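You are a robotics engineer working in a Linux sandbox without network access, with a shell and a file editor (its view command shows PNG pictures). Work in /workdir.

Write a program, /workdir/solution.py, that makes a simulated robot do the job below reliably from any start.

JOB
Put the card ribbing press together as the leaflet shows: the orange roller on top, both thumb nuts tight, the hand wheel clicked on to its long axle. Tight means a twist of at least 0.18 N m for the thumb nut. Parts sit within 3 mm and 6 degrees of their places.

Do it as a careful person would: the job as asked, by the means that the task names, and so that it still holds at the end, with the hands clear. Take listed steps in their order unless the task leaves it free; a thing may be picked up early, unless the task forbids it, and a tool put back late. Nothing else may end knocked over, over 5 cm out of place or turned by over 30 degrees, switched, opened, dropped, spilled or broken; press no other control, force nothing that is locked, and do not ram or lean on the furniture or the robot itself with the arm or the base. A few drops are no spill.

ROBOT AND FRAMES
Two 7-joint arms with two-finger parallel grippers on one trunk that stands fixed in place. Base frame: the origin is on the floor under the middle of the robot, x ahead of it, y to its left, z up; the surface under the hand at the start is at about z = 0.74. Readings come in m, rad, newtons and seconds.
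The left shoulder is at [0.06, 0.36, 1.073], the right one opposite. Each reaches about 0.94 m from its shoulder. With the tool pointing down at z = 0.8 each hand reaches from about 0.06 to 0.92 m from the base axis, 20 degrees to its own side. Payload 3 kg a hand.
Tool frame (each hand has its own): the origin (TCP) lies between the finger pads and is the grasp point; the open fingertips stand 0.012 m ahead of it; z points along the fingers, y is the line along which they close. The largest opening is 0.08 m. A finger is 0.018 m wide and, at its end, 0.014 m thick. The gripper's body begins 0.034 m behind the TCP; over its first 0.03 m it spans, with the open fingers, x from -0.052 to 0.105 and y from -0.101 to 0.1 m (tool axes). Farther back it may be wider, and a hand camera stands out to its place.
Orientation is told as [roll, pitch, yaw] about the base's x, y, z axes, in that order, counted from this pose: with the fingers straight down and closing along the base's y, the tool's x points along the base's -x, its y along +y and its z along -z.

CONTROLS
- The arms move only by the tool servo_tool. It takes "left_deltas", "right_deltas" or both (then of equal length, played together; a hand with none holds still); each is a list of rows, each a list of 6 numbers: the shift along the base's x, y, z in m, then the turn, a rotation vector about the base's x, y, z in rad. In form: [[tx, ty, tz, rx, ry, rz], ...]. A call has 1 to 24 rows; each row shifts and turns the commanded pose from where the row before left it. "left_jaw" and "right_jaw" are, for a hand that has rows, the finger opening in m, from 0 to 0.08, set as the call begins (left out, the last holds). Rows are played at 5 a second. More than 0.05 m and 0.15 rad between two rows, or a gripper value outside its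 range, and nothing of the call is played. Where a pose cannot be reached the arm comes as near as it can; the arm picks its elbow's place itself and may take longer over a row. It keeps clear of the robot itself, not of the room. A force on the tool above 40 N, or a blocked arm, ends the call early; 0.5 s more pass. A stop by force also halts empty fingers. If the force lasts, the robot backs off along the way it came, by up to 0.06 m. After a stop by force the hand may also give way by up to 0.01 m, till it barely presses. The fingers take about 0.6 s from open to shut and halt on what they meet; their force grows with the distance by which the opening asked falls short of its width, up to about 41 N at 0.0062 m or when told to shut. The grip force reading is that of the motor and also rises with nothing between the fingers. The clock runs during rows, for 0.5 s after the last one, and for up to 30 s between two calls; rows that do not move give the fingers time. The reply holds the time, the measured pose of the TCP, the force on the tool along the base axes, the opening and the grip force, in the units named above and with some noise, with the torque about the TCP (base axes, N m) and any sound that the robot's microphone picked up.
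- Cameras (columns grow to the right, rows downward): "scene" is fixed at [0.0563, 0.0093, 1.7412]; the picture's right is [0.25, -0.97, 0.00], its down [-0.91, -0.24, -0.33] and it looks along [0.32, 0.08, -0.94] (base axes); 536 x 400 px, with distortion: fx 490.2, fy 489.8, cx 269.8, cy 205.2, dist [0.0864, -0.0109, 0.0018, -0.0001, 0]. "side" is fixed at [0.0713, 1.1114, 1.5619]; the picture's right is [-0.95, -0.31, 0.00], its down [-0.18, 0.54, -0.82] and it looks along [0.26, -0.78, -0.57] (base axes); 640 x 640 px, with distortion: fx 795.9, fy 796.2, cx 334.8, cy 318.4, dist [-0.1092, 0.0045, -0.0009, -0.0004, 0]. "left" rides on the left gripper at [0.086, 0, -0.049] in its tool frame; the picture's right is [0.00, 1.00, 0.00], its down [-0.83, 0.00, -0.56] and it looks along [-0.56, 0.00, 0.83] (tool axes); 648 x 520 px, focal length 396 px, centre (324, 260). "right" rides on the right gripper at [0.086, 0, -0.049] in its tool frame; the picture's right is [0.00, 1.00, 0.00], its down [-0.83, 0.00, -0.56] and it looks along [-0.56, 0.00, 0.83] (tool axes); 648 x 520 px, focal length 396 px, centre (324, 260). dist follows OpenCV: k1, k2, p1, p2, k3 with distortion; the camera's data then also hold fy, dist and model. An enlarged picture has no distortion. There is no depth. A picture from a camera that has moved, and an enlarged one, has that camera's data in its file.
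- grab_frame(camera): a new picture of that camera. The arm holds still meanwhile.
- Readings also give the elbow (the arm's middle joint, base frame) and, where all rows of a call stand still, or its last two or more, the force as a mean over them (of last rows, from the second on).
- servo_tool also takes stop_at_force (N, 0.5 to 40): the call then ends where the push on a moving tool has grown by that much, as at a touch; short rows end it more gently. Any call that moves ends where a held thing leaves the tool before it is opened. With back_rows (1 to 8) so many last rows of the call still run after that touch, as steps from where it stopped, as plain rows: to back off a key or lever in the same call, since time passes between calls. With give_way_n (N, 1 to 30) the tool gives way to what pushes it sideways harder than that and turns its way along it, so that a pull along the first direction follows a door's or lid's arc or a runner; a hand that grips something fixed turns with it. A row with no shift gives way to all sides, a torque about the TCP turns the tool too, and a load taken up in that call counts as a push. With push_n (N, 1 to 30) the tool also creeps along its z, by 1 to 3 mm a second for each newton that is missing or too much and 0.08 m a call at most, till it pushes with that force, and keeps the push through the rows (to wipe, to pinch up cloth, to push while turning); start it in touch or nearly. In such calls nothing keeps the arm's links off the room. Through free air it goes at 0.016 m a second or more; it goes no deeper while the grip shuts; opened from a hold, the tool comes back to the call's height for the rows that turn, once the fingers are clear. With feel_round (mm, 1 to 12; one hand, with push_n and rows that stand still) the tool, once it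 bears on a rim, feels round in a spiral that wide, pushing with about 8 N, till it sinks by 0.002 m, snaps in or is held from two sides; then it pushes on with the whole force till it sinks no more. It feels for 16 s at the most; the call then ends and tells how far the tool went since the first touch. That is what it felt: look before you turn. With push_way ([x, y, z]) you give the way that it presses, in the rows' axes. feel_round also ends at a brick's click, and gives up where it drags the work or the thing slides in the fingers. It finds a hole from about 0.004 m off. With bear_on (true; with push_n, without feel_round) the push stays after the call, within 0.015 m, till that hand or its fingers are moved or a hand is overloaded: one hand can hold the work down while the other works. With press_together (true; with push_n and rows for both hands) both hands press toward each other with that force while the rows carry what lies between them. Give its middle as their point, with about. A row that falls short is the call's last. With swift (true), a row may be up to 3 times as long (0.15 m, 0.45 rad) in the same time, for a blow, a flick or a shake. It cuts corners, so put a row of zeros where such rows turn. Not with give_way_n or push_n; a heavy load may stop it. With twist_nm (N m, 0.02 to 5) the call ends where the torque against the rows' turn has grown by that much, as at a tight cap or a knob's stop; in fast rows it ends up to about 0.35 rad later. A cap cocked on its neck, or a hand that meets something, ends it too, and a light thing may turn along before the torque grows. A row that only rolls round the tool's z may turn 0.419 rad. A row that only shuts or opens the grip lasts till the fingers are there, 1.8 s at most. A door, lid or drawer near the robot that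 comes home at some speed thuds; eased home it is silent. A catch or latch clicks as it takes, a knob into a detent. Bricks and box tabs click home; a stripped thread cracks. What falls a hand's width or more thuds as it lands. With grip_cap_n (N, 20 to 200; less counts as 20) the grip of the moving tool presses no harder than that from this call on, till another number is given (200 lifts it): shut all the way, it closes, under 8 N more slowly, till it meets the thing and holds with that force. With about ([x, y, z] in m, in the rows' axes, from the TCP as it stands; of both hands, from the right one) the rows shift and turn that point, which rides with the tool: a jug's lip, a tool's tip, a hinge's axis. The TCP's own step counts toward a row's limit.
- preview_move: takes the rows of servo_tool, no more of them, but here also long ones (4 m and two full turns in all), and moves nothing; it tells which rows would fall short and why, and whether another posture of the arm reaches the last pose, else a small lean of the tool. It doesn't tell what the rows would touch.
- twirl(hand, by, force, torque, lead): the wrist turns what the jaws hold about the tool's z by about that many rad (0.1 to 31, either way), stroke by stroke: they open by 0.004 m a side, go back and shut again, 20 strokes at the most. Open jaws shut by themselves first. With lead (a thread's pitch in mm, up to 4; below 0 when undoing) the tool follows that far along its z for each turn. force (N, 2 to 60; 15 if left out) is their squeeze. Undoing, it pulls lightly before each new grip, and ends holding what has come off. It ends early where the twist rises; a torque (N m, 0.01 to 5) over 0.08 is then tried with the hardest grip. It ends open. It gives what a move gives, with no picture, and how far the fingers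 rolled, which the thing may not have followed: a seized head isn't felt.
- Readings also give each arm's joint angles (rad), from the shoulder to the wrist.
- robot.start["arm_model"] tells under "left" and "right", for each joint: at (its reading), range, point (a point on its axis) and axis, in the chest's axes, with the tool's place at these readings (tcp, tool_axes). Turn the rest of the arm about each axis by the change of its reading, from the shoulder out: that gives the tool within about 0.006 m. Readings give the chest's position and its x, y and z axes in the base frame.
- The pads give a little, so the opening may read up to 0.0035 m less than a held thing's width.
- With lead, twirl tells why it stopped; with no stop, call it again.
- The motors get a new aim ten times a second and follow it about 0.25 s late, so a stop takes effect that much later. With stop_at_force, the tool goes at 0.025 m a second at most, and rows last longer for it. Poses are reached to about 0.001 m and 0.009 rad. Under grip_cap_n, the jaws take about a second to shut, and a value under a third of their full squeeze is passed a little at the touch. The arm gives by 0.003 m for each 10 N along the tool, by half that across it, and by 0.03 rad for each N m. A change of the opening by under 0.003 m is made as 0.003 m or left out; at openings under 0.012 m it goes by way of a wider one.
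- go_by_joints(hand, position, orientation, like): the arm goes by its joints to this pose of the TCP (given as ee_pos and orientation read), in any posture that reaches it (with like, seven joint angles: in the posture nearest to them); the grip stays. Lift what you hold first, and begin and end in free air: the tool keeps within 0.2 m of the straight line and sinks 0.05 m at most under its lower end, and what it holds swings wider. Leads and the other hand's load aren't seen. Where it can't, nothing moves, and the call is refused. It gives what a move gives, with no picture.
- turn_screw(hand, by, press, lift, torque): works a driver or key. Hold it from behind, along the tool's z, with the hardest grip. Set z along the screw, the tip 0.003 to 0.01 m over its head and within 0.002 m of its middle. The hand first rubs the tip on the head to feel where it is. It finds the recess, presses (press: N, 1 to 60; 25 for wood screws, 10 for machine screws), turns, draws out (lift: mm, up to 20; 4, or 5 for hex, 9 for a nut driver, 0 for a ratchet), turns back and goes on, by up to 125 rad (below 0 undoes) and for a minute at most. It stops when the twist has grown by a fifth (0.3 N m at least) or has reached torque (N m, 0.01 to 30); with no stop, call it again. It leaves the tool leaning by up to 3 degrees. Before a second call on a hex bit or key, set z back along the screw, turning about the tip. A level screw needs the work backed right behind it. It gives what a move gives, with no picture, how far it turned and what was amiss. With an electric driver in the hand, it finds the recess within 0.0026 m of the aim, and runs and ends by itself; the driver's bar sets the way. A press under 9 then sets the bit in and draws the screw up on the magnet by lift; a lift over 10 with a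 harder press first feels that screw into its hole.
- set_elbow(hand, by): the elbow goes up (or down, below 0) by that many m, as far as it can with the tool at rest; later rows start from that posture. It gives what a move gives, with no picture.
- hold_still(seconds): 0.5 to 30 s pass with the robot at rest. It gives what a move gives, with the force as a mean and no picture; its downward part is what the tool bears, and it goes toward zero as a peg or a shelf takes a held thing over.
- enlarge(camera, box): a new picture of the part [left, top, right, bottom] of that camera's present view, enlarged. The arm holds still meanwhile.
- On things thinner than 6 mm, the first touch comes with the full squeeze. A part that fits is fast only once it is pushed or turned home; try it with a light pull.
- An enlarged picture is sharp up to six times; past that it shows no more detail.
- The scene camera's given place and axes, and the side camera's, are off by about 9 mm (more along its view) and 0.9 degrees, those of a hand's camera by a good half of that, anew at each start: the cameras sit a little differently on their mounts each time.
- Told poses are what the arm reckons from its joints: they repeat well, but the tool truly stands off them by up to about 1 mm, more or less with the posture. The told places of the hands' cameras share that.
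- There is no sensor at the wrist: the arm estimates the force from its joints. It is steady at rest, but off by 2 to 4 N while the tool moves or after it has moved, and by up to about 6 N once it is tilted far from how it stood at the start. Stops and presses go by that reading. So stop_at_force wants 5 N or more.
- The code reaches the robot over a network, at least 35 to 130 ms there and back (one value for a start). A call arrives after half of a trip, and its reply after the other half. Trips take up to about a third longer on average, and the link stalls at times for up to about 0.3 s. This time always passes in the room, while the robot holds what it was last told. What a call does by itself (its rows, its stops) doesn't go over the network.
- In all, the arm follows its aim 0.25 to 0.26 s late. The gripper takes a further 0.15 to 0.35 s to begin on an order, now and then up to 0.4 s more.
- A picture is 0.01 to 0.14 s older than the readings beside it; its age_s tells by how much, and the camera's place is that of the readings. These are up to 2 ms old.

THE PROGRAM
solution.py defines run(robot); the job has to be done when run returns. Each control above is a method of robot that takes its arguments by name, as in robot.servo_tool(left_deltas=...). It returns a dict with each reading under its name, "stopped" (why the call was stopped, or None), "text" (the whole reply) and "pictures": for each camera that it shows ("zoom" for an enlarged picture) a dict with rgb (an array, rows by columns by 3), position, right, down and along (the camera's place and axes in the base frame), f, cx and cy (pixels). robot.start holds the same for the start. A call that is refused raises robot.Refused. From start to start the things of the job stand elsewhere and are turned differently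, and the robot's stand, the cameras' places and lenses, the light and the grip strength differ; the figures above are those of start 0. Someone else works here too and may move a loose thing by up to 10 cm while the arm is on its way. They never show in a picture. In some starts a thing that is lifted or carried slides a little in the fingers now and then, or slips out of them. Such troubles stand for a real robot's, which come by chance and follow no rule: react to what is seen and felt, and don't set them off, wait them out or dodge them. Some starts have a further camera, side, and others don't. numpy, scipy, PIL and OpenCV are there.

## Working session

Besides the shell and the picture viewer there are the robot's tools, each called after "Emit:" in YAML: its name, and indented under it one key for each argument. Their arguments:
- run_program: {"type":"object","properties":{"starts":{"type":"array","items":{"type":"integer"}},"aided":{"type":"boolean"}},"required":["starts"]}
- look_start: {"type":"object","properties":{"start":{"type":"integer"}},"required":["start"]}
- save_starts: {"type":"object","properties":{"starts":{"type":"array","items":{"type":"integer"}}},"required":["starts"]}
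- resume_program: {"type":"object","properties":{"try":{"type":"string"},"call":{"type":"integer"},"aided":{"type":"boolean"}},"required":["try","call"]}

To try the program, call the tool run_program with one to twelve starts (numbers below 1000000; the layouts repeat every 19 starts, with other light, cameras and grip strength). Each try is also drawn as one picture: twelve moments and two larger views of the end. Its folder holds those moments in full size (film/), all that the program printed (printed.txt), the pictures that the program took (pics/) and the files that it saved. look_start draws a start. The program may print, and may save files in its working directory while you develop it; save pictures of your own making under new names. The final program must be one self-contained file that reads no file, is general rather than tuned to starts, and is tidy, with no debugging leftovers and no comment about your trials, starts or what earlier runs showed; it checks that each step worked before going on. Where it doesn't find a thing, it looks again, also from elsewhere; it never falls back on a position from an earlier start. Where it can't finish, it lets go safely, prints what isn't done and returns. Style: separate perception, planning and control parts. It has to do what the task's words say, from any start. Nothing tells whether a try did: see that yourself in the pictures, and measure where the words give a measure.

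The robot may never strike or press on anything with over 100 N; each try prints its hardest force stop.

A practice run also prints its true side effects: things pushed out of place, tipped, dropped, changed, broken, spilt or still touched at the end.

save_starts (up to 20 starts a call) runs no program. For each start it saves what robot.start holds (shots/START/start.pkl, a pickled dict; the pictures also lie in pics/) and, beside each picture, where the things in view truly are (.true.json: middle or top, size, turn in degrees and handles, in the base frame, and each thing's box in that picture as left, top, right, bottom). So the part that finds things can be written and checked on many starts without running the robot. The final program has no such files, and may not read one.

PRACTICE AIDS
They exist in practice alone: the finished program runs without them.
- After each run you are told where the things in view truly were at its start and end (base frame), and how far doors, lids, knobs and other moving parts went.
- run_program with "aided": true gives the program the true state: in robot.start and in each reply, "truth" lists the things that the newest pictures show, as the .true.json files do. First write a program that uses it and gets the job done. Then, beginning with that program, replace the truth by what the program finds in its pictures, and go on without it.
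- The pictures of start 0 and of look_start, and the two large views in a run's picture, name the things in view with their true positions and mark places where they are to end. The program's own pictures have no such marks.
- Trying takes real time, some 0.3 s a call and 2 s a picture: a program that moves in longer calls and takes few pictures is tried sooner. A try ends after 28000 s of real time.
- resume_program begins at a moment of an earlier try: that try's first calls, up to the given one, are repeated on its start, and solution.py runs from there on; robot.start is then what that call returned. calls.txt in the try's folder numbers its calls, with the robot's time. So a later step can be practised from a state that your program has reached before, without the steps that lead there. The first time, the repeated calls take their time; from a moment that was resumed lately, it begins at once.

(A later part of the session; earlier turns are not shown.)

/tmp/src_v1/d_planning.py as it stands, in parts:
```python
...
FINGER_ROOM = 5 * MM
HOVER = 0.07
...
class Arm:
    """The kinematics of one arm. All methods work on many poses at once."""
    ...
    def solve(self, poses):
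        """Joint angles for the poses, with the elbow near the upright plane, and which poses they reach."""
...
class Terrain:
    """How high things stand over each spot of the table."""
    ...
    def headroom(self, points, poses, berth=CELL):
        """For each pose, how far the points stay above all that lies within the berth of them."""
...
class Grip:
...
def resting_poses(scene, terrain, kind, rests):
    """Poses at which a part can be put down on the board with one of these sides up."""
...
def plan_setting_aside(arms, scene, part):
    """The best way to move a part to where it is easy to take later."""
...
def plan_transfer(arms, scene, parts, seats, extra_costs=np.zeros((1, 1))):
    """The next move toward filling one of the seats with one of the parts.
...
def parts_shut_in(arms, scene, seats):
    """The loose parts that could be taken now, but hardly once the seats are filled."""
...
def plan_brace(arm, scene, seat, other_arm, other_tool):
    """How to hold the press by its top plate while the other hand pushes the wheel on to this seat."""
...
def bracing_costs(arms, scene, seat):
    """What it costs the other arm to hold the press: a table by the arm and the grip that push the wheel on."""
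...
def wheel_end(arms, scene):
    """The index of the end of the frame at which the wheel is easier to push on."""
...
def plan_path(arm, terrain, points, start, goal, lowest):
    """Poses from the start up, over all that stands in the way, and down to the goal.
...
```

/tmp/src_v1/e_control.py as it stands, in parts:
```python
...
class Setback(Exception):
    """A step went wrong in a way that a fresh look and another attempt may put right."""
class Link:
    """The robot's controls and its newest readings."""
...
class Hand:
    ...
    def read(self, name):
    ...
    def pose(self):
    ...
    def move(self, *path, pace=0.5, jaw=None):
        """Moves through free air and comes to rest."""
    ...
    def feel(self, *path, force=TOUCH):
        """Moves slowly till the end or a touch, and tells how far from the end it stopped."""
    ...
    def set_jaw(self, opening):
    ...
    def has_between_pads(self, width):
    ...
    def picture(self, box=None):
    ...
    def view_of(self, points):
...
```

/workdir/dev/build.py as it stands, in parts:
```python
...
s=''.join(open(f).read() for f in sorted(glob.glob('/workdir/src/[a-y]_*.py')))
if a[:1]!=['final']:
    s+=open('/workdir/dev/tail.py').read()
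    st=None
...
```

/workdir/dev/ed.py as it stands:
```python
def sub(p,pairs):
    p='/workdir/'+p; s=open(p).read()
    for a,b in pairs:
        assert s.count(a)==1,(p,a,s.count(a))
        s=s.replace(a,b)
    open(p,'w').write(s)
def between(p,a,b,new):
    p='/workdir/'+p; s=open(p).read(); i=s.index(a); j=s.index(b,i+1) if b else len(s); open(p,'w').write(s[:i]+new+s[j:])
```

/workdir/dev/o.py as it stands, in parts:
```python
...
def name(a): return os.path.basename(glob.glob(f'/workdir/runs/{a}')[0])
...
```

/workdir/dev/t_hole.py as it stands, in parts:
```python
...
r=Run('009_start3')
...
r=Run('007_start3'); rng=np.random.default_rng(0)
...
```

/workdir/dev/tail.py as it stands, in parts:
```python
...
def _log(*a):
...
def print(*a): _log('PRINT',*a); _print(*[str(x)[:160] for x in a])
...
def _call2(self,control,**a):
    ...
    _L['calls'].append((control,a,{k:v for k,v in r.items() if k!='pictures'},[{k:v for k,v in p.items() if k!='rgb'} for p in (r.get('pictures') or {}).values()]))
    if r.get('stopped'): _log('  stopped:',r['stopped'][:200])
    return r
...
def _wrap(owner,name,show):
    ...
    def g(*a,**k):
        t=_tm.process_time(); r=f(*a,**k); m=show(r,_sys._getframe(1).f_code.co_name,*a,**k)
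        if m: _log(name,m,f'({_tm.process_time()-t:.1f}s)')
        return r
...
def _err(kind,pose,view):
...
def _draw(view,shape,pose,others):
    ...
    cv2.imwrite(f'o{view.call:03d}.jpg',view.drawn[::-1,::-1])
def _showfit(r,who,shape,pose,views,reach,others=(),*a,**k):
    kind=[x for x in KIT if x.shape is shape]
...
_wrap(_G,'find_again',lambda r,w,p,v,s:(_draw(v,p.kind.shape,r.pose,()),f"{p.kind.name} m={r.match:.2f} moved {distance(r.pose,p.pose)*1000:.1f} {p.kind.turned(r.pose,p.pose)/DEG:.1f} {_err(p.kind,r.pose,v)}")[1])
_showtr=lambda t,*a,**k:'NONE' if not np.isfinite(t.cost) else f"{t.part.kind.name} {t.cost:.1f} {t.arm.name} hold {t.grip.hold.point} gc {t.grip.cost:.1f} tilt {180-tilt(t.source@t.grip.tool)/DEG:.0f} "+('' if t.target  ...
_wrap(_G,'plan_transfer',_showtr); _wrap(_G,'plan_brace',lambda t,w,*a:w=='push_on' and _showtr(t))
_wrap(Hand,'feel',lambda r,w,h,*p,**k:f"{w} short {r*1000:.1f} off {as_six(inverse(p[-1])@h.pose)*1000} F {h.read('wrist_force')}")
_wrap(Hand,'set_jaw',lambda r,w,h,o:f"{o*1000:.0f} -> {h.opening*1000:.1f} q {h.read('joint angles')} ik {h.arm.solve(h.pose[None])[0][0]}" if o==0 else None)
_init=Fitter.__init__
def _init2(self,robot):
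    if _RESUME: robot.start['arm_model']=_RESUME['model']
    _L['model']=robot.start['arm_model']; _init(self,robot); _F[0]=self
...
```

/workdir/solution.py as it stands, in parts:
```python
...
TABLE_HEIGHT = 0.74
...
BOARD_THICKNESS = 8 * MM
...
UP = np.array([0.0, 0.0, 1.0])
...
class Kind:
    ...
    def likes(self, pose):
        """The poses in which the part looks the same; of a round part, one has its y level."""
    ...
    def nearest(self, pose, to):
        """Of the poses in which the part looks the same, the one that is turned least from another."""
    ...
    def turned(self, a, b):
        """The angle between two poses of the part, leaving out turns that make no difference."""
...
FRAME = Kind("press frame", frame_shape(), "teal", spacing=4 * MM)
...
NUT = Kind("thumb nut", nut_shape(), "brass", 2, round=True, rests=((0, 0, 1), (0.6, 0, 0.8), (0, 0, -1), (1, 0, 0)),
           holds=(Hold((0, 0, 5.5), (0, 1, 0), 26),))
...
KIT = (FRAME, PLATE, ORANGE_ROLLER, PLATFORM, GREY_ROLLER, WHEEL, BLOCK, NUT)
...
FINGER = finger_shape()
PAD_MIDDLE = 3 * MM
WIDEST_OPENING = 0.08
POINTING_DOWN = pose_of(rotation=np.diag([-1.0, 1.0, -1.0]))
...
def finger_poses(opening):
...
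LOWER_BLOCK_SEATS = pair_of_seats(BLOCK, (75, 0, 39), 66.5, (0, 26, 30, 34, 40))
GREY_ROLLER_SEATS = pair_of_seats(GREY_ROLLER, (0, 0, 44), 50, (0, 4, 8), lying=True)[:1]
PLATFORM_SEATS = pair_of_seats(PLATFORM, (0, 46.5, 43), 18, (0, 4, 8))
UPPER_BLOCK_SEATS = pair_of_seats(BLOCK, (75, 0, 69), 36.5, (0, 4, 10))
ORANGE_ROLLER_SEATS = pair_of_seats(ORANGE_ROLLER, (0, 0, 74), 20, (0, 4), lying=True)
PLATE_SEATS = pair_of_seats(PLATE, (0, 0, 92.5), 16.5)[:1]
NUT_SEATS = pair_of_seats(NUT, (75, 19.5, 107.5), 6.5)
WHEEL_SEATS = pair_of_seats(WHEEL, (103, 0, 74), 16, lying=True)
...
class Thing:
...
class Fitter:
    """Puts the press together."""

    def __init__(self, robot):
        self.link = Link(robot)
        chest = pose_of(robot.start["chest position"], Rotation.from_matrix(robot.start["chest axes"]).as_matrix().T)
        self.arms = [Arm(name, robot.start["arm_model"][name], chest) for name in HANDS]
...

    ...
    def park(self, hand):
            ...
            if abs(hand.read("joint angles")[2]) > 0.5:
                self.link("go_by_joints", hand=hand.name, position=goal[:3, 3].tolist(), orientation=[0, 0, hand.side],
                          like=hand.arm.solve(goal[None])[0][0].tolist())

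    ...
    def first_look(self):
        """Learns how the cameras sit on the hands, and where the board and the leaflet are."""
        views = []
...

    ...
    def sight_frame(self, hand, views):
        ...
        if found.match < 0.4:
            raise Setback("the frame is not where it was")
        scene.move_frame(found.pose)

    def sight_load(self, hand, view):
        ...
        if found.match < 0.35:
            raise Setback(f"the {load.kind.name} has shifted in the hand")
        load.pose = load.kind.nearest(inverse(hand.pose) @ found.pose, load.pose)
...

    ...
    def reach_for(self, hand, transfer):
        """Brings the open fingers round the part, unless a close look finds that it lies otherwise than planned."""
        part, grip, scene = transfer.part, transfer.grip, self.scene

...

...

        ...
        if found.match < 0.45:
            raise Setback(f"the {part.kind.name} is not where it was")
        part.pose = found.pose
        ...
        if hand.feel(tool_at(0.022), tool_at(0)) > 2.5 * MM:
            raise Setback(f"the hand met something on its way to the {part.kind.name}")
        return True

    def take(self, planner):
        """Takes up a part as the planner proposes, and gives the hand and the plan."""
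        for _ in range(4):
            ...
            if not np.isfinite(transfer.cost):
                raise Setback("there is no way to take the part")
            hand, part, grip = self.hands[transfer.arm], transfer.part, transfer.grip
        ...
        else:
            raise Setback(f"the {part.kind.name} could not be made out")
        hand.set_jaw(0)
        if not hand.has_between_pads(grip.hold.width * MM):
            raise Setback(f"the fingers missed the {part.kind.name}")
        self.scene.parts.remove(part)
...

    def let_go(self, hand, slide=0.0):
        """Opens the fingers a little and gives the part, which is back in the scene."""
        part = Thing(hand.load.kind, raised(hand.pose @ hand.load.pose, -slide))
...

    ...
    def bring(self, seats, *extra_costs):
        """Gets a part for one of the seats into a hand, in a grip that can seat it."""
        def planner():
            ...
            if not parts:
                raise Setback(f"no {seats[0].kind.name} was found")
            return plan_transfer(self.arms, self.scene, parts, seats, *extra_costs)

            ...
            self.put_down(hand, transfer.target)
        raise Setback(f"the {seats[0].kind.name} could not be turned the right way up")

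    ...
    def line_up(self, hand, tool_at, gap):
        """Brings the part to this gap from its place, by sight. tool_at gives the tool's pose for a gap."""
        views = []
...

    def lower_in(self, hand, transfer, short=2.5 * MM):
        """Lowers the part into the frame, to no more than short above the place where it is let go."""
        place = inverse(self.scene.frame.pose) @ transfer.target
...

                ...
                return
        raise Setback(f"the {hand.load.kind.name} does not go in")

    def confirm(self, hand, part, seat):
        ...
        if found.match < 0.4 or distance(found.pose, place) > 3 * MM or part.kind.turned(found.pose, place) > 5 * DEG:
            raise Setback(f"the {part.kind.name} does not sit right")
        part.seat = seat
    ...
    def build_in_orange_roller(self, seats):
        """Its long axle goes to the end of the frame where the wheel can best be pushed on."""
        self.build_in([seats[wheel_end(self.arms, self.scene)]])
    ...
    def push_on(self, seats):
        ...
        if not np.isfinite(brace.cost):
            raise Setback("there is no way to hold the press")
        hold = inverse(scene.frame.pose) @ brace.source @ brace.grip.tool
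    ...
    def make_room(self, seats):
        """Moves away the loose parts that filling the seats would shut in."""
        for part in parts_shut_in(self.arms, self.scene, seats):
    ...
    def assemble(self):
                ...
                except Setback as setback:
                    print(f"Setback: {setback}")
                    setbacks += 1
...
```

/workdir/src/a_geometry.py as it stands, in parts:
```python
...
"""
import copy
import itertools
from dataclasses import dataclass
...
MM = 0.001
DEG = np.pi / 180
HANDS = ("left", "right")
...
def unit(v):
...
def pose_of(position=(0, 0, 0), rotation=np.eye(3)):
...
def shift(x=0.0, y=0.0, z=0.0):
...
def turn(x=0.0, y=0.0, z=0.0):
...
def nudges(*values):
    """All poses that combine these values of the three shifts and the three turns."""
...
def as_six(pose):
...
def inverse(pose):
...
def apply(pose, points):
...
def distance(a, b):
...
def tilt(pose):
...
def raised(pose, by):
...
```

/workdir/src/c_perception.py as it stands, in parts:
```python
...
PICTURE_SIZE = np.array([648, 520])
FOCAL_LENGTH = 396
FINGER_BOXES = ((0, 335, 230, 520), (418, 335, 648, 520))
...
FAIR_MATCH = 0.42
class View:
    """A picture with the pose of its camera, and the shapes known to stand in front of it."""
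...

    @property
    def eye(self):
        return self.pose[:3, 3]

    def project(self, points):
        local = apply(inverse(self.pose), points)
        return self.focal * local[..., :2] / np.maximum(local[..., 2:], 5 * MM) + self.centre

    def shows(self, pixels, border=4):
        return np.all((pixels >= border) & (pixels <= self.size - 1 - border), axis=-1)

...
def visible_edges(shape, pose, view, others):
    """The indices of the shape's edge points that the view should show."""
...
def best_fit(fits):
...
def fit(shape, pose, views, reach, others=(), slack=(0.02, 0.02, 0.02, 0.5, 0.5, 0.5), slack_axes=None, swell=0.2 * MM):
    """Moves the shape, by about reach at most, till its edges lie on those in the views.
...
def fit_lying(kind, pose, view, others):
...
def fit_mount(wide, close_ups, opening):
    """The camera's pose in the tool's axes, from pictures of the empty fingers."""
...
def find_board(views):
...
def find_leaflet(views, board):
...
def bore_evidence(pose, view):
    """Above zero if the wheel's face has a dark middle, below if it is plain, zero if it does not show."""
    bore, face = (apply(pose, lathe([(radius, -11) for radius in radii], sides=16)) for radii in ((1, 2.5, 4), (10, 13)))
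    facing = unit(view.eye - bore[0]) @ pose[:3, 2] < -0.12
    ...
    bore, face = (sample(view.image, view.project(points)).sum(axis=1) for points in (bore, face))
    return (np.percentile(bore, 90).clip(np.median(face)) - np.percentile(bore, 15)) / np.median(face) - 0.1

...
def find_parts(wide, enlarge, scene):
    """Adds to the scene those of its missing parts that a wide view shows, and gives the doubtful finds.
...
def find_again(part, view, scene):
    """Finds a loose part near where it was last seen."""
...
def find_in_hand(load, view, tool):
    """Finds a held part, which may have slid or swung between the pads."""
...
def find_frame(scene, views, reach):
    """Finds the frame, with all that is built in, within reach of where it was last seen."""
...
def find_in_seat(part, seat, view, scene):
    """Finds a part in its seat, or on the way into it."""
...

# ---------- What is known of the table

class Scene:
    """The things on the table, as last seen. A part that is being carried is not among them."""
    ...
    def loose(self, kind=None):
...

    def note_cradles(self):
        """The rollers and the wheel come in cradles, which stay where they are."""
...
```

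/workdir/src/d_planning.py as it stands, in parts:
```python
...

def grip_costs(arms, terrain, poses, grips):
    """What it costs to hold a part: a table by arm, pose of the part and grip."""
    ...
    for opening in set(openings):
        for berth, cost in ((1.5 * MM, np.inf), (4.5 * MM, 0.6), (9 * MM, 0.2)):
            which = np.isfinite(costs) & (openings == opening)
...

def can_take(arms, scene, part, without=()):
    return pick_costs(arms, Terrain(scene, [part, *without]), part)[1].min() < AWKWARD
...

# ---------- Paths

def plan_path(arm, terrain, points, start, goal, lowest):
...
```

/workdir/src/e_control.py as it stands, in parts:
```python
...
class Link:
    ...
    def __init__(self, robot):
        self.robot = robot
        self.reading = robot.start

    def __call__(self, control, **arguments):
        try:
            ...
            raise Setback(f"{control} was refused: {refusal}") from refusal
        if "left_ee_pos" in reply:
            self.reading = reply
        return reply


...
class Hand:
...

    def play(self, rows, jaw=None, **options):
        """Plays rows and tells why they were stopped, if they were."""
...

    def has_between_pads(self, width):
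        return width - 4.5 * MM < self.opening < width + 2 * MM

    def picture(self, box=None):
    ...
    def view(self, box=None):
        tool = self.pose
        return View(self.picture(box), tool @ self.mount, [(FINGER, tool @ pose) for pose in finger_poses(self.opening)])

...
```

View /workdir/view/m.png

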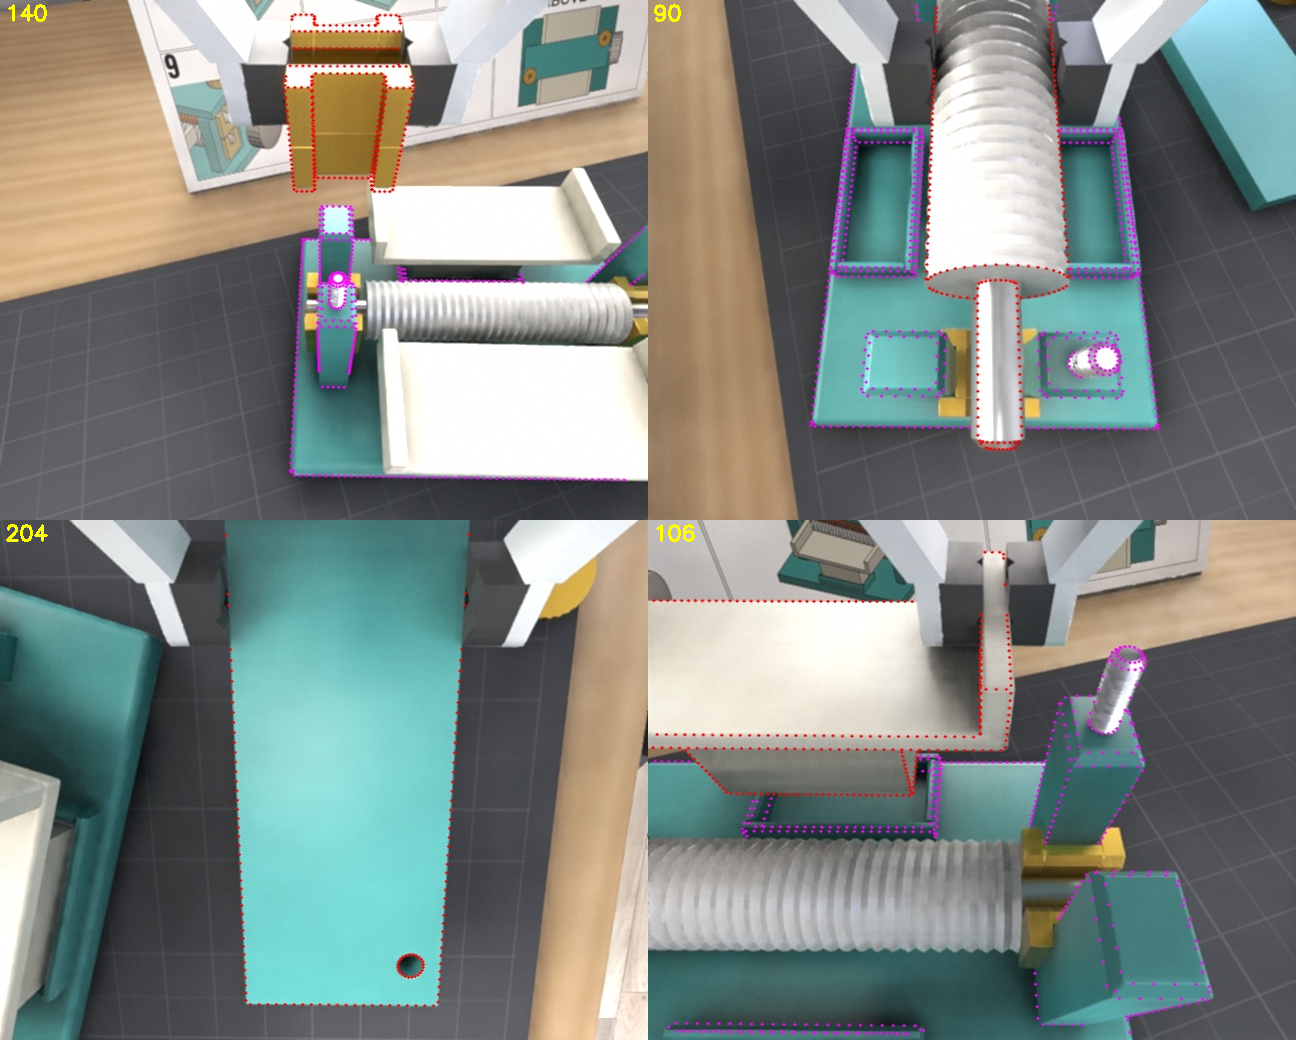

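```bash
cd /workdir/dev && python - <<'E'
from ed import *
sub('src/c_perception.py',[("((1, 2.5, 4), (10, 13))","((1, 2.5, 4), (7.5, 9))"),
("return (np.percentile(bore, 90).clip(np.median(face)) - np.percentile(bore, 15)) / np.median(face) - 0.1","return 0.89 - np.percentile(bore, 15) / np.median(face)")])
sub('src/d_planning.py',[('''def can_take(arms''','''def can_place(arm, scene, grip, pose):
    return np.isfinite(grip_costs([arm], Terrain(scene), [pose], [grip], berths=((0, np.inf),))).all()


def plan_putting_down(arm, scene, kind, grip):
    """Where a part that is held in this grip can be laid on the board, if anywhere."""
    terrain = Terrain(scene)
    for rests in (kind.rests[:1], kind.rests):
        poses = [like for place in resting_poses(scene, terrain, kind, rests) for like in kind.likes(place)]
        costs = grip_costs([arm], terrain, poses, [grip]).ravel() if poses else []
        if np.isfinite(costs).any():
            return poses[np.argmin(costs)]
    return None


def can_take(arms'''),
("def grip_costs(arms, terrain, poses, grips):","def grip_costs(arms, terrain, poses, grips, berths=((1.5 * MM, np.inf), (4.5 * MM, 0.6), (9 * MM, 0.2))):"),
("        for berth, cost in ((1.5 * MM, np.inf), (4.5 * MM, 0.6), (9 * MM, 0.2)):","        for berth, cost in berths:"),
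('''# ---------- Paths
''','''# ---------- Viewpoints and paths

def edges_in_sight(scene, thing, tools, mount, carried):
    """For each pose of the tool, how many of the thing's edges show past what the tool carries."""
    view = View({"rgb": np.zeros((*PICTURE_SIZE[::-1], 3)), "f": FOCAL_LENGTH, "cx": PICTURE_SIZE[0] / 2,
                 "cy": PICTURE_SIZE[1] / 2}, mount)
    counts = []
    for tool in tools:
        view.pose, view.blockers = tool @ mount, [(shape, tool @ pose) for shape, pose in carried]
        counts.append(len(visible_edges(*thing.body, view, scene.around(thing))))
    return np.array(counts)


def plan_viewpoints(arm, scene, thing, mount, carried, reach):
    """Poses of the empty tool from which its camera looks at the thing from this far, the best first."""
    tools = nudges(0, 0, 0, 0, 0, np.arange(0, 360, 40) * DEG) @ POINTING_DOWN
    tools[:, :3, 3] = thing.position - tools[:, :3, :3] @ apply(mount, (0, -0.1 * reach, reach))
    strain = arm.strain(tools, Terrain(scene))
    tools, strain = tools[np.isfinite(strain)], strain[np.isfinite(strain)]
    return list(tools[np.argsort(-edges_in_sight(scene, thing, tools, mount, carried) / (3 + strain))])


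def plan_peek(arm, scene, tool, mount, carried):
    """The pose near this one from which the camera sees enough of the frame past what the tool carries."""
    sideways = unit(tool[:3, 1] * (1, 1, 0))
    tools = np.array([shift(*by * sideways + abs(by) / 2 * UP) @ tool for by in (0, 0.04, -0.04, 0.08, -0.08, 0.12, -0.12)])
    edges = np.minimum(edges_in_sight(scene, scene.frame, tools, mount, carried), 110)
    return tools[np.argmax(edges * np.isfinite(arm.strain(tools, Terrain(scene))))]

''')])
sub('src/e_control.py',[('''    def play(self, rows''','''    @property
    def carried(self):
        """The bodies that ride before the camera, in the tool's axes."""
        return [(FINGER, pose) for pose in finger_poses(self.opening)] + ([self.load.body] if self.load else [])

    @property
    def present_grip(self):
        return Grip(self.grip.hold, inverse(self.load.pose))

    def play(self, rows'''),
('''    def has_between_pads(self, width):
        return width - 4.5 * MM < self.opening < width + 2 * MM
''','''    def has(self, grip):
        """Whether the shut fingers stand as wide as this grip needs."""
        return -4.5 < self.opening / MM - grip.hold.width < 2
'''),
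("[(FINGER, tool @ pose) for pose in finger_poses(self.opening)])","[(shape, tool @ pose) for shape, pose in self.carried[:2]])"),
('''        if "left_ee_pos" in reply:
            self.reading = reply
''','''        if "left_ee_pos" in reply:
            self.reading = reply
        self.clicks += "click" in reply["text"].lower()
'''),
('''        self.reading = robot.start
''','''        self.reading = robot.start
        self.clicks = 0  # how many the microphone has picked up
''')])
E
cat > ../src/f_job.py <<'E'


# ======================================================================================
# Control: the job
# ======================================================================================

# Where the left and the right hand look over the board from: x and y from its middle.
LOOKOUTS = (((-0.04, 0.22), (-0.04, -0.22)), ((0.06, 0.38), (0.04, -0.04)), ((0.04, 0.04), (0.06, -0.38)),
            ((-0.12, 0.3), (-0.12, -0.3)))
NUT_PITCH = 1.0  # millimetres
NUT_TWIST = 0.3  # newton metres
NUT_GRIP = shift(z=NUT.holds[0].point[2] * MM + PAD_MIDDLE) @ POINTING_DOWN
WHEEL_PUSH = 30  # newtons
ATTEMPTS = 7


class Fitter:
    """Puts the press together."""

    def __init__(self, robot):
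        self.link = Link(robot)
        chest = pose_of(robot.start["chest position"], Rotation.from_matrix(robot.start["chest axes"]).as_matrix().T)
        self.arms = [Arm(name, robot.start["arm_model"][name], chest) for name in HANDS]
        self.hands = {arm: Hand(self.link, arm) for arm in self.arms}
        self.scene = None

    def other(self, hand):
        return next(other for other in self.hands.values() if other is not hand)

    # ---------- Getting about

    def travel(self, hand, goal, jaw=None):
        path = plan_path(hand.arm, Terrain(self.scene), hand.points, hand.pose, goal, self.scene.floor + 0.075)
        hand.move(*path, pace=1.0 if hand.load is None else 0.8, jaw=jaw)

    def park(self, hand):
        goal = shift(0.27, hand.side * 0.72, 1.08) @ turn(z=hand.side) @ POINTING_DOWN
        if distance(hand.pose, goal) > 0.03:
            self.travel(hand, goal)
            if abs(hand.read("joint angles")[2]) > 0.5:
                self.link("go_by_joints", hand=hand.name, position=goal[:3, 3].tolist(), orientation=[0, 0, hand.side],
                          like=hand.arm.solve(goal[None])[0][0].tolist())

    # ---------- Looking

    def first_look(self):
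        """Learns how the cameras sit on the hands, and where the board and the leaflet are."""
        for hand in self.hands.values():
            hand.move(raised(hand.pose, 1.15 - hand.pose[2, 3]), pace=1.0)
        for x, y, z in ((0.4, 0.22, 1.25), (0.5, 0.26, 1.2), (0.44, 0.3, 1.28)):
            for hand in sorted(self.hands.values(), key=lambda hand: hand.side * hand.pose[1, 3]):
                hand.move(shift(x, hand.side * y, z) @ turn(y=12 * DEG) @ POINTING_DOWN, pace=1.0, jaw=WIDEST_OPENING)
            views = []
            for hand in self.hands.values():
                wide = hand.picture()
                found = fit_mount(wide, [hand.picture(box) for box in FINGER_BOXES], hand.opening)
                if found.match > 0.45:
                    hand.mount = found.pose
                    views.append(View(wide, hand.pose @ hand.mount, [(shape, hand.pose @ at) for shape, at in hand.carried]))
            board = find_board(views) if len(views) == len(HANDS) else None
            if board and board.match > 0.3:
                board = raised(board.pose, TABLE_HEIGHT + BOARD_THICKNESS - board.pose[2, 3])
                self.scene = Scene(board, find_leaflet(views, board).pose)
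                return
        raise Setback("the cameras do not show the fingers and the board")

    def survey(self):
        """Finds the frame and all loose parts anew, from as many places as it takes."""
        scene = self.scene
        found = copy.copy(scene)
        found.parts = [scene.frame] + scene.built_in if scene.built_in else []
        for places in LOOKOUTS:
            goals = {hand: shift(max(scene.board[0, 3] + x, 0.36), scene.board[1, 3] + y, scene.floor + 0.47)
                     @ turn(y=14 * DEG) @ POINTING_DOWN for hand, (x, y) in zip(self.hands.values(), places)}
            for hand in sorted(goals, key=lambda hand: hand.side * (hand.pose[1, 3] - goals[hand][1, 3])):
                self.travel(hand, goals[hand], jaw=WIDEST_OPENING)
            views = {hand: hand.view() for hand in goals}
            if found.built_in:
                frame = find_frame(found, list(views.values()), 0.12)
                if frame.match > FAIR_MATCH:
                    found.move_frame(frame.pose)
            found.fill_up([find for hand in goals for find in find_parts(views[hand], hand.view_of_pixels, found)])
            if not found.missing():
                break
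        scene.parts = found.parts
        if scene.frame is None:
            raise Setback("the frame was not found")

    def views_of(self, hand, thing, count):
        """Views of the thing from several sides, taken one by one as they are asked for."""
        self.park(self.other(hand))
        for tool in plan_viewpoints(hand.arm, self.scene, thing, hand.mount, hand.carried,
                                    0.2 + thing.kind.shape.radius / 2)[:count]:
            self.travel(hand, tool, jaw=WIDEST_OPENING)
            yield hand.view()

    def sight_frame(self, views):
        """Brings the frame's pose up to date, and tells whether the views show it."""
        found = find_frame(self.scene, views, 0.02)
        if found.match > FAIR_MATCH and found.edges > 40:
            self.scene.move_frame(found.pose)
            return True
        return False

    def sight_load(self, hand):
        """Brings up to date how the part lies in the hand, and gives the view."""
        load = hand.load
        if not hand.has(hand.grip):
            raise Setback(f"the {load.kind.name} has slipped")
        view = hand.view()
        found = find_in_hand(load, view, hand.pose)
        if found.match < 0.35:
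            raise Setback(f"the {load.kind.name} has shifted in the hand")
        load.pose = load.kind.nearest(inverse(hand.pose) @ found.pose, load.pose)
        view.blockers.append((load.kind.shape, found.pose))
        return view

    def sits(self, part, seat, views):
        """Whether one of the views shows the part in its seat. Else the part gets the pose that they show."""
        for view in views:
            if self.sight_frame([view]):
                place = self.scene.frame.pose @ seat.pose
                found = find_in_seat(part, seat, view, self.scene)
                if found.match > FAIR_MATCH and found.edges > 15:
                    if distance(found.pose, place) < 3 * MM and part.kind.turned(found.pose, place) < 5 * DEG:
                        return True
                    part.pose = found.pose
        return False

    def confirm(self, hand, part, seat):
        """Draws the hand back from a part that it has let go, and looks whether the part sits in its seat."""
        hand.move(raised(hand.pose, 0.06), pace=0.3)
        if not self.sits(part, seat, itertools.chain([hand.view()], self.views_of(hand, part, 2))):
            raise Setback(f"the {part.kind.name} does not sit right")
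        part.seat, part.pose = seat, self.scene.frame.pose @ seat.pose

    # ---------- Taking and leaving parts

    def reach_for(self, hand, transfer):
        """Brings the open fingers round the part, unless a close look finds that it lies otherwise than planned."""
        part, grip, scene = transfer.part, transfer.grip, self.scene

        def tool_at(height):
            tool = part.kind.nearest(part.pose, transfer.source) @ grip.tool
            return shift(*height * unit(UP - tool[2, 1] * tool[:3, 1])) @ tool

        self.park(self.other(hand))
        self.travel(hand, tool_at(HOVER), jaw=grip.opening)
        above = hand.view()
        for view in itertools.chain([above], self.views_of(hand, part, 1)):
            found = find_again(part, view, scene)
            if found.match > 0.45:
                break
        else:
            raise Setback(f"the {part.kind.name} is not where it was")
        part.pose = found.pose
        if distance(part.pose, transfer.source) > 6 * MM or part.kind.turned(part.pose, transfer.source) > 7 * DEG:
            return False
        if view is not above:
            self.travel(hand, tool_at(HOVER), jaw=grip.opening)
        hand.move(tool_at(0.03))
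        close = hand.view_of(apply(part.pose, part.kind.shape.corners))
        if fit_lying(part.kind, part.pose, close, scene.around(part)).match < 0.35:
            return False
        part.pose = fit(part.kind.shape, part.pose, [view, close], 2 * MM, scene.around(part),
                        (0.005, 0.005, 0.002, 0.03, 0.03, 0.1), np.eye(4)).pose
        if hand.feel(tool_at(0.022), tool_at(0)) > 2.5 * MM:
            raise Setback(f"the hand met something on its way to the {part.kind.name}")
        return True

    def take(self, planner):
        """Takes up a part as the planner proposes, and gives the hand and the plan."""
        for _ in range(4):
            transfer = planner()
            if not np.isfinite(transfer.cost):
                raise Setback("there is no way to take the part")
            hand, part, grip = self.hands[transfer.arm], transfer.part, transfer.grip
            if self.reach_for(hand, transfer):
                break
        else:
            raise Setback(f"the {part.kind.name} could not be made out")
        hand.set_jaw(0)
        if not hand.has(grip):
            hand.set_jaw(max(grip.opening, hand.opening + FINGER_ROOM))
            raise Setback(f"the fingers missed the {part.kind.name}")
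        self.scene.parts.remove(part)
        hand.load, hand.grip = Thing(part.kind, inverse(grip.tool)), grip
        hand.move(raised(hand.pose, 0.025), pace=0.2)
        self.sight_load(hand)
        return hand, transfer

    def let_go(self, hand, slide=0.0):
        """Opens the fingers a little and gives the part, which is back in the scene."""
        part = Thing(hand.load.kind, raised(hand.pose @ hand.load.pose, -slide))
        hand.set_jaw(max(hand.grip.opening, hand.opening + FINGER_ROOM))
        hand.load = None
        self.scene.parts.append(part)
        return part

    def put_down(self, hand, target=None):
        """Lays the part on the board: at the target if the grip allows, else wherever it does."""
        for _ in range(3):
            if target is None:
                target = plan_putting_down(hand.arm, self.scene, hand.load.kind, hand.present_grip, hand.pose)
            self.travel(hand, raised(target, 0.03) @ inverse(hand.load.pose))
            with contextlib.suppress(Setback):
                self.sight_load(hand)
            tool = target @ inverse(hand.load.pose)
            if can_place(hand.arm, self.scene, hand.present_grip, target):
                break
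            target = None
        hand.feel(raised(tool, 0.02), raised(tool, -MM))
        self.let_go(hand)
        hand.move(raised(hand.pose, HOVER), pace=0.3)

    def bring(self, seats, *extra_costs):
        """Gets a part for one of the seats into a hand, in a grip that can seat it."""
        def planner():
            parts = self.scene.loose(seats[0].kind)
            if not parts:
                raise Setback(f"no {seats[0].kind.name} was found")
            return plan_transfer(self.arms, self.scene, parts, seats, *extra_costs)

        for _ in range(5):
            hand, transfer = self.take(planner)
            if transfer.seat:
                return hand, transfer
            self.put_down(hand, transfer.target)
        raise Setback(f"the {seats[0].kind.name} could not be turned the right way up")

    # ---------- Building parts in

    def approach(self, hand, transfer):
        """A function that gives the tool's pose for a gap between the part and the place where it is let go."""
        place = inverse(self.scene.frame.pose) @ transfer.target
        return lambda gap: self.scene.frame.pose @ shift(*gap * transfer.seat.way_out) @ place @ inverse(hand.load.pose)

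    def line_up(self, hand, tool_at, gap):
        """Brings the part to this gap from its place, by sight."""
        peek = plan_peek(hand.arm, self.scene, tool_at(gap + 0.045), hand.mount, hand.carried)
        self.travel(hand, peek)
        views = [self.sight_load(hand)]
        if not self.sight_frame(views):
            raise Setback("the frame is not where it was")
        if distance(peek, tool_at(gap + 0.045)) > 0.03:
            self.travel(hand, tool_at(gap + 0.03))
        hand.move(tool_at(gap))
        views.append(self.sight_load(hand))
        if not self.sight_frame(views):
            raise Setback("the frame is not where it was")
        if not can_place(hand.arm, self.scene, hand.present_grip, tool_at(1.5 * MM) @ hand.load.pose):
            raise Setback(f"the {hand.load.kind.name} has slid too far in the fingers")

    def lower_in(self, hand, transfer, short=2.5 * MM):
        """Lowers the part into the frame, to no more than short above the place where it is let go."""
        tool_at = self.approach(hand, transfer)
        entry = transfer.seat.depth - transfer.slide
        for _ in range(3):
            self.line_up(hand, tool_at, entry + 8 * MM)
            if hand.feel(tool_at(entry + 3 * MM), tool_at(-0.5 * MM)) < short:
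                return
            hand.move(tool_at(entry + 0.02), pace=0.2)
        raise Setback(f"the {hand.load.kind.name} does not go in")

    def build_in(self, seats):
        hand, transfer = self.bring(seats)
        self.lower_in(hand, transfer)
        self.confirm(hand, self.let_go(hand, transfer.slide), transfer.seat)

    def build_in_orange_roller(self, seats):
        """Its long axle goes to the end of the frame where the wheel can best be pushed on."""
        self.build_in([seats[wheel_end(self.arms, self.scene)]])

    def screw_on(self, seats):
        """Starts a nut with a turn about its own axis, then runs it down till it is tight."""
        hand, transfer = self.bring(seats)
        self.lower_in(hand, transfer, short=8 * MM)
        room = np.clip(hand.arm.high[6] - hand.read("joint angles")[6], 0.1, 2)
        hand.move(*hand.pose @ hand.load.pose @ nudges(0, 0, 0, 0, 0, np.linspace(0, -room, 12)) @ inverse(hand.load.pose),
                  pace=1.0)
        nut = self.let_go(hand)
        self.tighten(hand, nut, self.scene.frame.pose @ transfer.seat.pose)
        self.confirm(hand, nut, transfer.seat)

    def tighten(self, hand, nut, place):
        gap = nut.pose[2, 3] - place[2, 3]
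        for _ in range(9):
            hand.move(NUT.nearest(raised(place, gap), hand.pose @ inverse(NUT_GRIP)) @ NUT_GRIP)
            stopped = self.link("twirl", hand=hand.name, by=31, lead=NUT_PITCH, torque=NUT_TWIST)["stopped"] or ""
            found = find_on_stud(place, hand.view())
            if found.match < FAIR_MATCH:
                raise Setback("the thumb nut has come off its stud")
            nut.pose, gap = found.pose, found.pose[2, 3] - place[2, 3]
            if "torque asked for" in stopped:
                if gap < 2 * MM:
                    return
                self.link("twirl", hand=hand.name, by=-3, lead=-NUT_PITCH, force=40)
                hand.set_jaw(hand.grip.opening)
        raise Setback("the thumb nut does not get tight")

    def brace(self, helper, seat, hand, tool):
        """Holds the press by its top plate, clear of the other hand's pose."""
        scene = self.scene
        plan = plan_brace(helper.arm, scene, seat, hand.arm, tool)
        if not np.isfinite(plan.cost):
            raise Setback("there is no way to hold the press")
        hold = inverse(scene.frame.pose) @ plan.source @ plan.grip.tool
        self.travel(helper, raised(scene.frame.pose @ hold, 0.06), jaw=plan.grip.opening)
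        self.sight_frame([helper.view()])
        if helper.feel(raised(scene.frame.pose @ hold, 0.03), scene.frame.pose @ hold) > 3 * MM:
            raise Setback("the hand met something on its way to the top plate")
        helper.set_jaw(0)
        if not helper.has(plan.grip):
            raise Setback("the fingers missed the top plate")

    def push_on(self, seats):
        """One hand holds the press while the other pushes the wheel on till it clicks."""
        scene = self.scene
        seat = next(seat for seat, roller in zip(seats, ORANGE_ROLLER_SEATS) if scene.occupant(roller))
        hand, transfer = self.bring([seat], bracing_costs(self.arms, scene, seat))
        helper, tool_at = self.other(hand), self.approach(hand, transfer)
        self.line_up(hand, tool_at, seat.depth + 0.02)
        self.brace(helper, seat, hand, tool_at(0))
        clicks = self.link.clicks
        for _ in range(3):
            self.line_up(hand, tool_at, seat.depth + 8 * MM)
            if hand.feel(tool_at(seat.depth + 4 * MM), tool_at(-4 * MM)) < seat.depth - 2 * MM:
                hand.feel(tool_at(-12 * MM), force=WHEEL_PUSH)
            if self.link.clicks > clicks:
                break
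            hand.move(tool_at(seat.depth + 0.02), pace=0.2)
        else:
            raise Setback("the hand wheel does not click on")
        hand.feel(tool_at(0), force=WHEEL_PUSH)
        wheel = self.let_go(hand)
        self.withdraw(helper)
        self.park(helper)
        self.confirm(hand, wheel, seat)

    # ---------- The whole job

    def make_room(self, seats):
        """Moves away the loose parts that filling the seats would shut in."""
        for part in parts_shut_in(self.arms, self.scene, seats):
            def planner():
                return plan_setting_aside(self.arms, self.scene.with_filled(seats), part)

            if np.isfinite(planner().cost):
                hand, transfer = self.take(planner)
                self.put_down(hand, transfer.target)

    def withdraw(self, hand):
        """Opens a hand that carries nothing, and lifts it clear."""
        if hand.pose[2, 3] < TABLE_HEIGHT + 0.14:
            if hand.read("grasp_force") > 5:
                hand.set_jaw(hand.opening + 2 * FINGER_ROOM)
            hand.move(raised(hand.pose, 0.06), pace=0.3)

    def free_hands(self):
        """Gets both hands empty and clear of the work."""
        for hand in sorted(self.hands.values(), key=lambda hand: hand.load is not None):
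            if hand.load:
                self.park(self.other(hand))
                hand.set_jaw(0)
            if hand.load and hand.opening > MM:
                self.put_down(hand)
            else:
                hand.load = None
                self.withdraw(hand)

    def persist(self, action, recovery):
        """Does the action, and after each setback frees the hands, recovers and tries again."""
        for attempt in range(ATTEMPTS):
            try:
                if attempt:
                    self.free_hands()
                    recovery()
                return action()
            except Setback as setback:
                print(f"Setback: {setback}")
                if attempt == ATTEMPTS - 1:
                    raise

    def fill(self, seats, count, action):
        """Fills seats till this many have their part."""
        def build():
            free = [seat for seat in seats if not self.scene.occupant(seat)]
            if len(seats) - len(free) < count:
                self.make_room(free)
                action(free)

        def look_again():
            self.survey()
            self.scene.note_seated(seats)

        self.persist(build, look_again)

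    def steps(self):
        """The leaflet's steps: the seats, how many of them get a part, and how."""
        return ((LOWER_BLOCK_SEATS, 2, self.build_in), (GREY_ROLLER_SEATS, 1, self.build_in),
                (PLATFORM_SEATS, 2, self.build_in), (UPPER_BLOCK_SEATS, 2, self.build_in),
                (ORANGE_ROLLER_SEATS, 1, self.build_in_orange_roller), (PLATE_SEATS, 1, self.build_in),
                (NUT_SEATS, 2, self.screw_on), (WHEEL_SEATS, 1, self.push_on))

    def assemble(self):
        if self.scene is None:
            self.persist(self.first_look, self.free_hands)
            self.persist(self.survey, self.free_hands)
            self.scene.note_cradles()
        for seats, count, action in self.steps():
            for filled in range(count):
                self.fill(seats, filled + 1, action)

    def stand_clear(self):
        self.free_hands()
        for hand in self.hands.values() if self.scene else ():
            self.park(hand)

    def left_to_do(self):
        built_in = [part.kind for part in self.scene.built_in] if self.scene else []
        return [kind.name for kind in KIT if kind is not FRAME and built_in.count(kind) < kind.count]


def run(robot):
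    fitter = Fitter(robot)
    try:
        fitter.assemble()
        print("The press is assembled.")
    except Setback:
        print("Not finished. Still to be fitted:", ", ".join(fitter.left_to_do()))
    with contextlib.suppress(Setback):
        fitter.persist(fitter.stand_clear, fitter.free_hands)
E
python - <<'E'
from ed import *
sub('src/a_geometry.py',[("import copy\n","import contextlib\nimport copy\n")])
sub('src/c_perception.py',[('''# ---------- What is known of the table
''','''def find_on_stud(place, view):
    """Finds a nut anywhere on the stud over its place."""
    return best_fit(fit(NUT.shape, raised(place, gap * MM), [view], 2 * MM, (), (0.7 * MM, 0.7 * MM, 3 * MM, 0.02, 0.02, 0.02))
                    for gap in range(0, 8, 2))


# ---------- What is known of the table
'''),
('''    def note_cradles(self):''','''    def note_seated(self, seats):
        """Counts as built in the loose parts that lie in one of these seats."""
        for seat in seats:
            place = self.frame.pose @ seat.pose
            for part in self.loose(seat.kind):
                if not self.occupant(seat) and distance(part.pose, place) < 4 * MM and part.kind.turned(part.pose, place) < 6 * DEG:
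                    part.seat, part.pose = seat, place

    def note_cradles(self):''')])
between('src/d_planning.py','def plan_putting_down','def can_take','''def plan_putting_down(arm, scene, kind, grip, tool):
    """Where on the board to lay a part that the tool holds in this grip: flat if it can be, else as it hangs."""
    terrain, hanging = Terrain(scene), tool @ inverse(grip.tool)
    for rests in (kind.rests[:1], kind.rests, [-grip.tool[:3, 2]]):
        poses = [like for place in resting_poses(scene, terrain, kind, rests) for like in kind.likes(place)]
        costs = grip_costs([arm], terrain, raised(np.array(poses), 3 * MM), [grip]).ravel() if poses else []
        if np.isfinite(costs).any():
            return poses[np.argmin(costs)]
    return raised(hanging, -terrain.headroom(kind.cloud, [hanging])[0])


''')
sub('src/f_job.py',[("if can_place(hand.arm, self.scene, hand.present_grip, target):","if can_place(hand.arm, self.scene, hand.present_grip, raised(target, 3 * MM)):")])
between('dev/tail.py','def _showfit','_showtr=','''def _fit_line(kind,r,pose,view,others=()):
    _draw(view,kind.shape,r.pose,others)
    return f"{kind.name.split()[-1]} m={r.match:.2f} n={r.edges} d={distance(pose,r.pose)*1000:.1f}/{kind.turned(r.pose,pose)/DEG:.1f} {_err(kind,r.pose,view)}"
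_G=globals()
_wrap(_G,'fit',lambda r,w,shape,pose,views,*a,**k:w=='reach_for' and _fit_line([x for x in KIT if x.shape is shape][0],r,pose,views[-1]))
_wrap(_G,'fit_mount',lambda r,*a:f'{r.match:.2f}'); _wrap(_G,'find_board',lambda r,*a:f'{r.match:.2f} {r.pose[:3,3]}')
_wrap(_G,'identify',lambda r,w,kinds,close,*a,**k:w=='find_parts' and (_draw(close,r[0].shape,r[1].pose,()),f"{r[0].name} m={r[1].match:.2f} at {np.round(r[1].pose[:3,3]*1000)} tilt {tilt(r[1].pose)/DEG:.0f} {_err(r[0],r[1].pose,close)}")[1])
_wrap(_G,'find_again',lambda r,w,p,v,s:_fit_line(p.kind,r,p.pose,v))
_wrap(_G,'find_in_hand',lambda r,w,p,v,t:_fit_line(p.kind,r,t@p.pose,v))
_wrap(_G,'find_frame',lambda r,w,s,v,reach:_fit_line(FRAME,r,s.frame.pose,v[-1],s.around(s.frame)))
_wrap(_G,'find_in_seat',lambda r,w,p,seat,v,s:_fit_line(p.kind,r,s.frame.pose@seat.pose,v,s.around(p)))
_wrap(_G,'find_on_stud',lambda r,w,p,v:_fit_line(NUT,r,p,v)+f' gap {(r.pose-p)[2,3]*1000:.1f}')
''')
sub('dev/tail.py',[("""    return f"err {(mid-t['centre'])*1000} tilt {tilt(pose)/DEG:.1f}/{t['tilt']}\"""","""    return f"err {np.round((mid-t['centre'])*1000,1)} t{tilt(pose)/DEG:.0f}/{t['tilt']}\""""),
("        if m: _log(name,m,f'({_tm.process_time()-t:.1f}s)')","        if m: _log(name,m,f'({_tm.process_time()-t:.0f}s)' if _tm.process_time()-t>3 else '')"),
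("w=='push_on' and","w=='brace' and"),
("""f"{w} short {r*1000:.1f} off {as_six(inverse(p[-1])@h.pose)*1000} F {h.read('wrist_force')}\"""","""f"{w} short {r*1000:.1f} F {h.read('wrist_force')}\""""),
("""f"{o*1000:.0f} -> {h.opening*1000:.1f} q {h.read('joint angles')} ik {h.arm.solve(h.pose[None])[0][0]}\"""","""f"{h.name} {h.opening*1000:.1f} {h.read('grasp_force')}N\""""),
("    if r.get('stopped'): _log(","    _x={k:v for k,v in r.items() if not k.startswith(('left','right','chest','text','truth','pictures','time','stopped'))}\n    if _x: _log('  extra',_x)\n    if r.get('stopped'): _log("),
])
E
cd ..; python dev/t_hole.py 2>&1 | head -14; python dev/build.py resume 008_start3 24 dev/x2.py; python -m pyflakes solution.py 2>/dev/null | head
```

```text
3 ([0.0, 0.16], array([-0.  , -1.  ,  0.01]))
4 ([0.0, 0.17], array([ 0.02, -1.  ,  0.01]))
5 ([0.0, 0.34], array([-0.  , -1.  ,  0.01]))
7 ([0.0, 0.14], array([-0.  , -1.  ,  0.02]))
8 ([0.0, 0.13], array([-0.  , -1.  ,  0.01]))
10 ([0.0, 0.17], array([-0.  , -1.  ,  0.02]))
12 ([0.0, 0.25], array([-0.01, -1.  ,  0.02]))
13 ([0.0, 0.13], array([-0.  , -1.  ,  0.02]))
16 ([0.0, 0.24], array([-0.  , -1.  ,  0.02]))
17 ([0.0, 0.24], array([ 0.  , -1.  ,  0.01]))
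3 0.7677629561863135 ([-0.07, 0.0], array([ 0., -1.,  0.]))
0.8817253489243356 [-0.15 -0.17  0.31] [-0.09 -0.03  0.02]
18 0.9574273941833849 ([0.0, 0.62], array([ 0., -1., -0.]))
0.9380434971442198 [0.46 0.2  0.01] [0.04 0.4  0.31]
```

Emit:
resume_program:
  try: "008_start3"
  call: 237
  aided: true

```text
start 3: the program ran to its end; ended at 764 s after 65 calls; force stops 0; side effects: press bridge is still touched; press wheel is still touched; picture: runs/010_start3/film.png
truly, at the start (base frame, m): press frame middle [0.636, 0.051, 0.802], turned 73.0 degrees; bearing block middle [0.454, 0.126, 0.763], turned 48.0 degrees; bearing block middle [0.833, 0.344, 0.755], turned -26.0 degrees; bearing block middle [0.446, 0.261, 0.763], turned 17.0 degrees; bearing block middle [0.73, 0.246, 0.763], turned 170.0 degrees; ribbed roller middle [0.52, 0.27, 0.765], turned -3.0 degrees; ribbed roller middle [0.52, -0.279, 0.765], turned 4.0 degrees; feed platform middle [0.675, 0.421, 0.777], turned 81.0 degrees; feed platform middle [0.636, -0.412, 0.777], turned -178.0 degrees; top plate middle [0.485, 0.0, 0.756], turned -90.0 degrees; thumb nut middle [0.423, -0.037, 0.755], turned -97.0 degrees; thumb nut middle [0.645, -0.231, 0.755], turned -158.0 degrees; hand wheel middle [0.605, -0.33, 0.776], turned -91.0 degrees; black project board middle [0.575, 0.0, 0.751], turned -90.0 degrees; folded teal t-shirt middle [0.745, -0.582, 0.771], turned -89.0 degrees
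truly, at the end (base frame, m): press frame middle [0.635, 0.05, 0.802], turned 72.0 degrees; bearing block middle [0.612, -0.021, 0.787], turned -108.0 degrees; bearing block middle [0.612, -0.022, 0.817], turned -108.0 degrees; ribbed roller middle [0.636, 0.05, 0.792], turned 162.0 degrees; ribbed roller middle [0.636, 0.056, 0.822], turned 162.0 degrees; feed platform middle [0.679, 0.035, 0.791], turned 72.0 degrees; feed platform middle [0.59, 0.064, 0.791], turned -108.0 degrees; top plate middle [0.634, 0.051, 0.84], turned -108.0 degrees; thumb nut middle [0.631, -0.027, 0.855], turned -128.0 degrees; thumb nut middle [0.645, -0.231, 0.755], turned -158.0 degrees; hand wheel middle [0.677, 0.183, 0.822], turned 162.0 degrees; black project board middle [0.575, 0.0, 0.751], turned -90.0 degrees; ribbing press leaflet middle [0.906, -0.018, 0.873], turned -89.0 degrees
Traceback (most recent call last):
  File "solution.py", line 2148, in run
    try: (_EXPERIMENT or _run)(robot)
         ~~~~~~~~~~~~~~~~~~~~~^^^^^^^
  File "solution.py", line 2160, in _EXPERIMENT
    f.push_on(WHEEL_SEATS)
    ~~~~~~~~~^^^^^^^^^^^^^
  File "solution.py", line 1967, in push_on
    raise Setback("the hand wheel does not click on")
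<run_path>.Setback: the hand wheel does not click on
```

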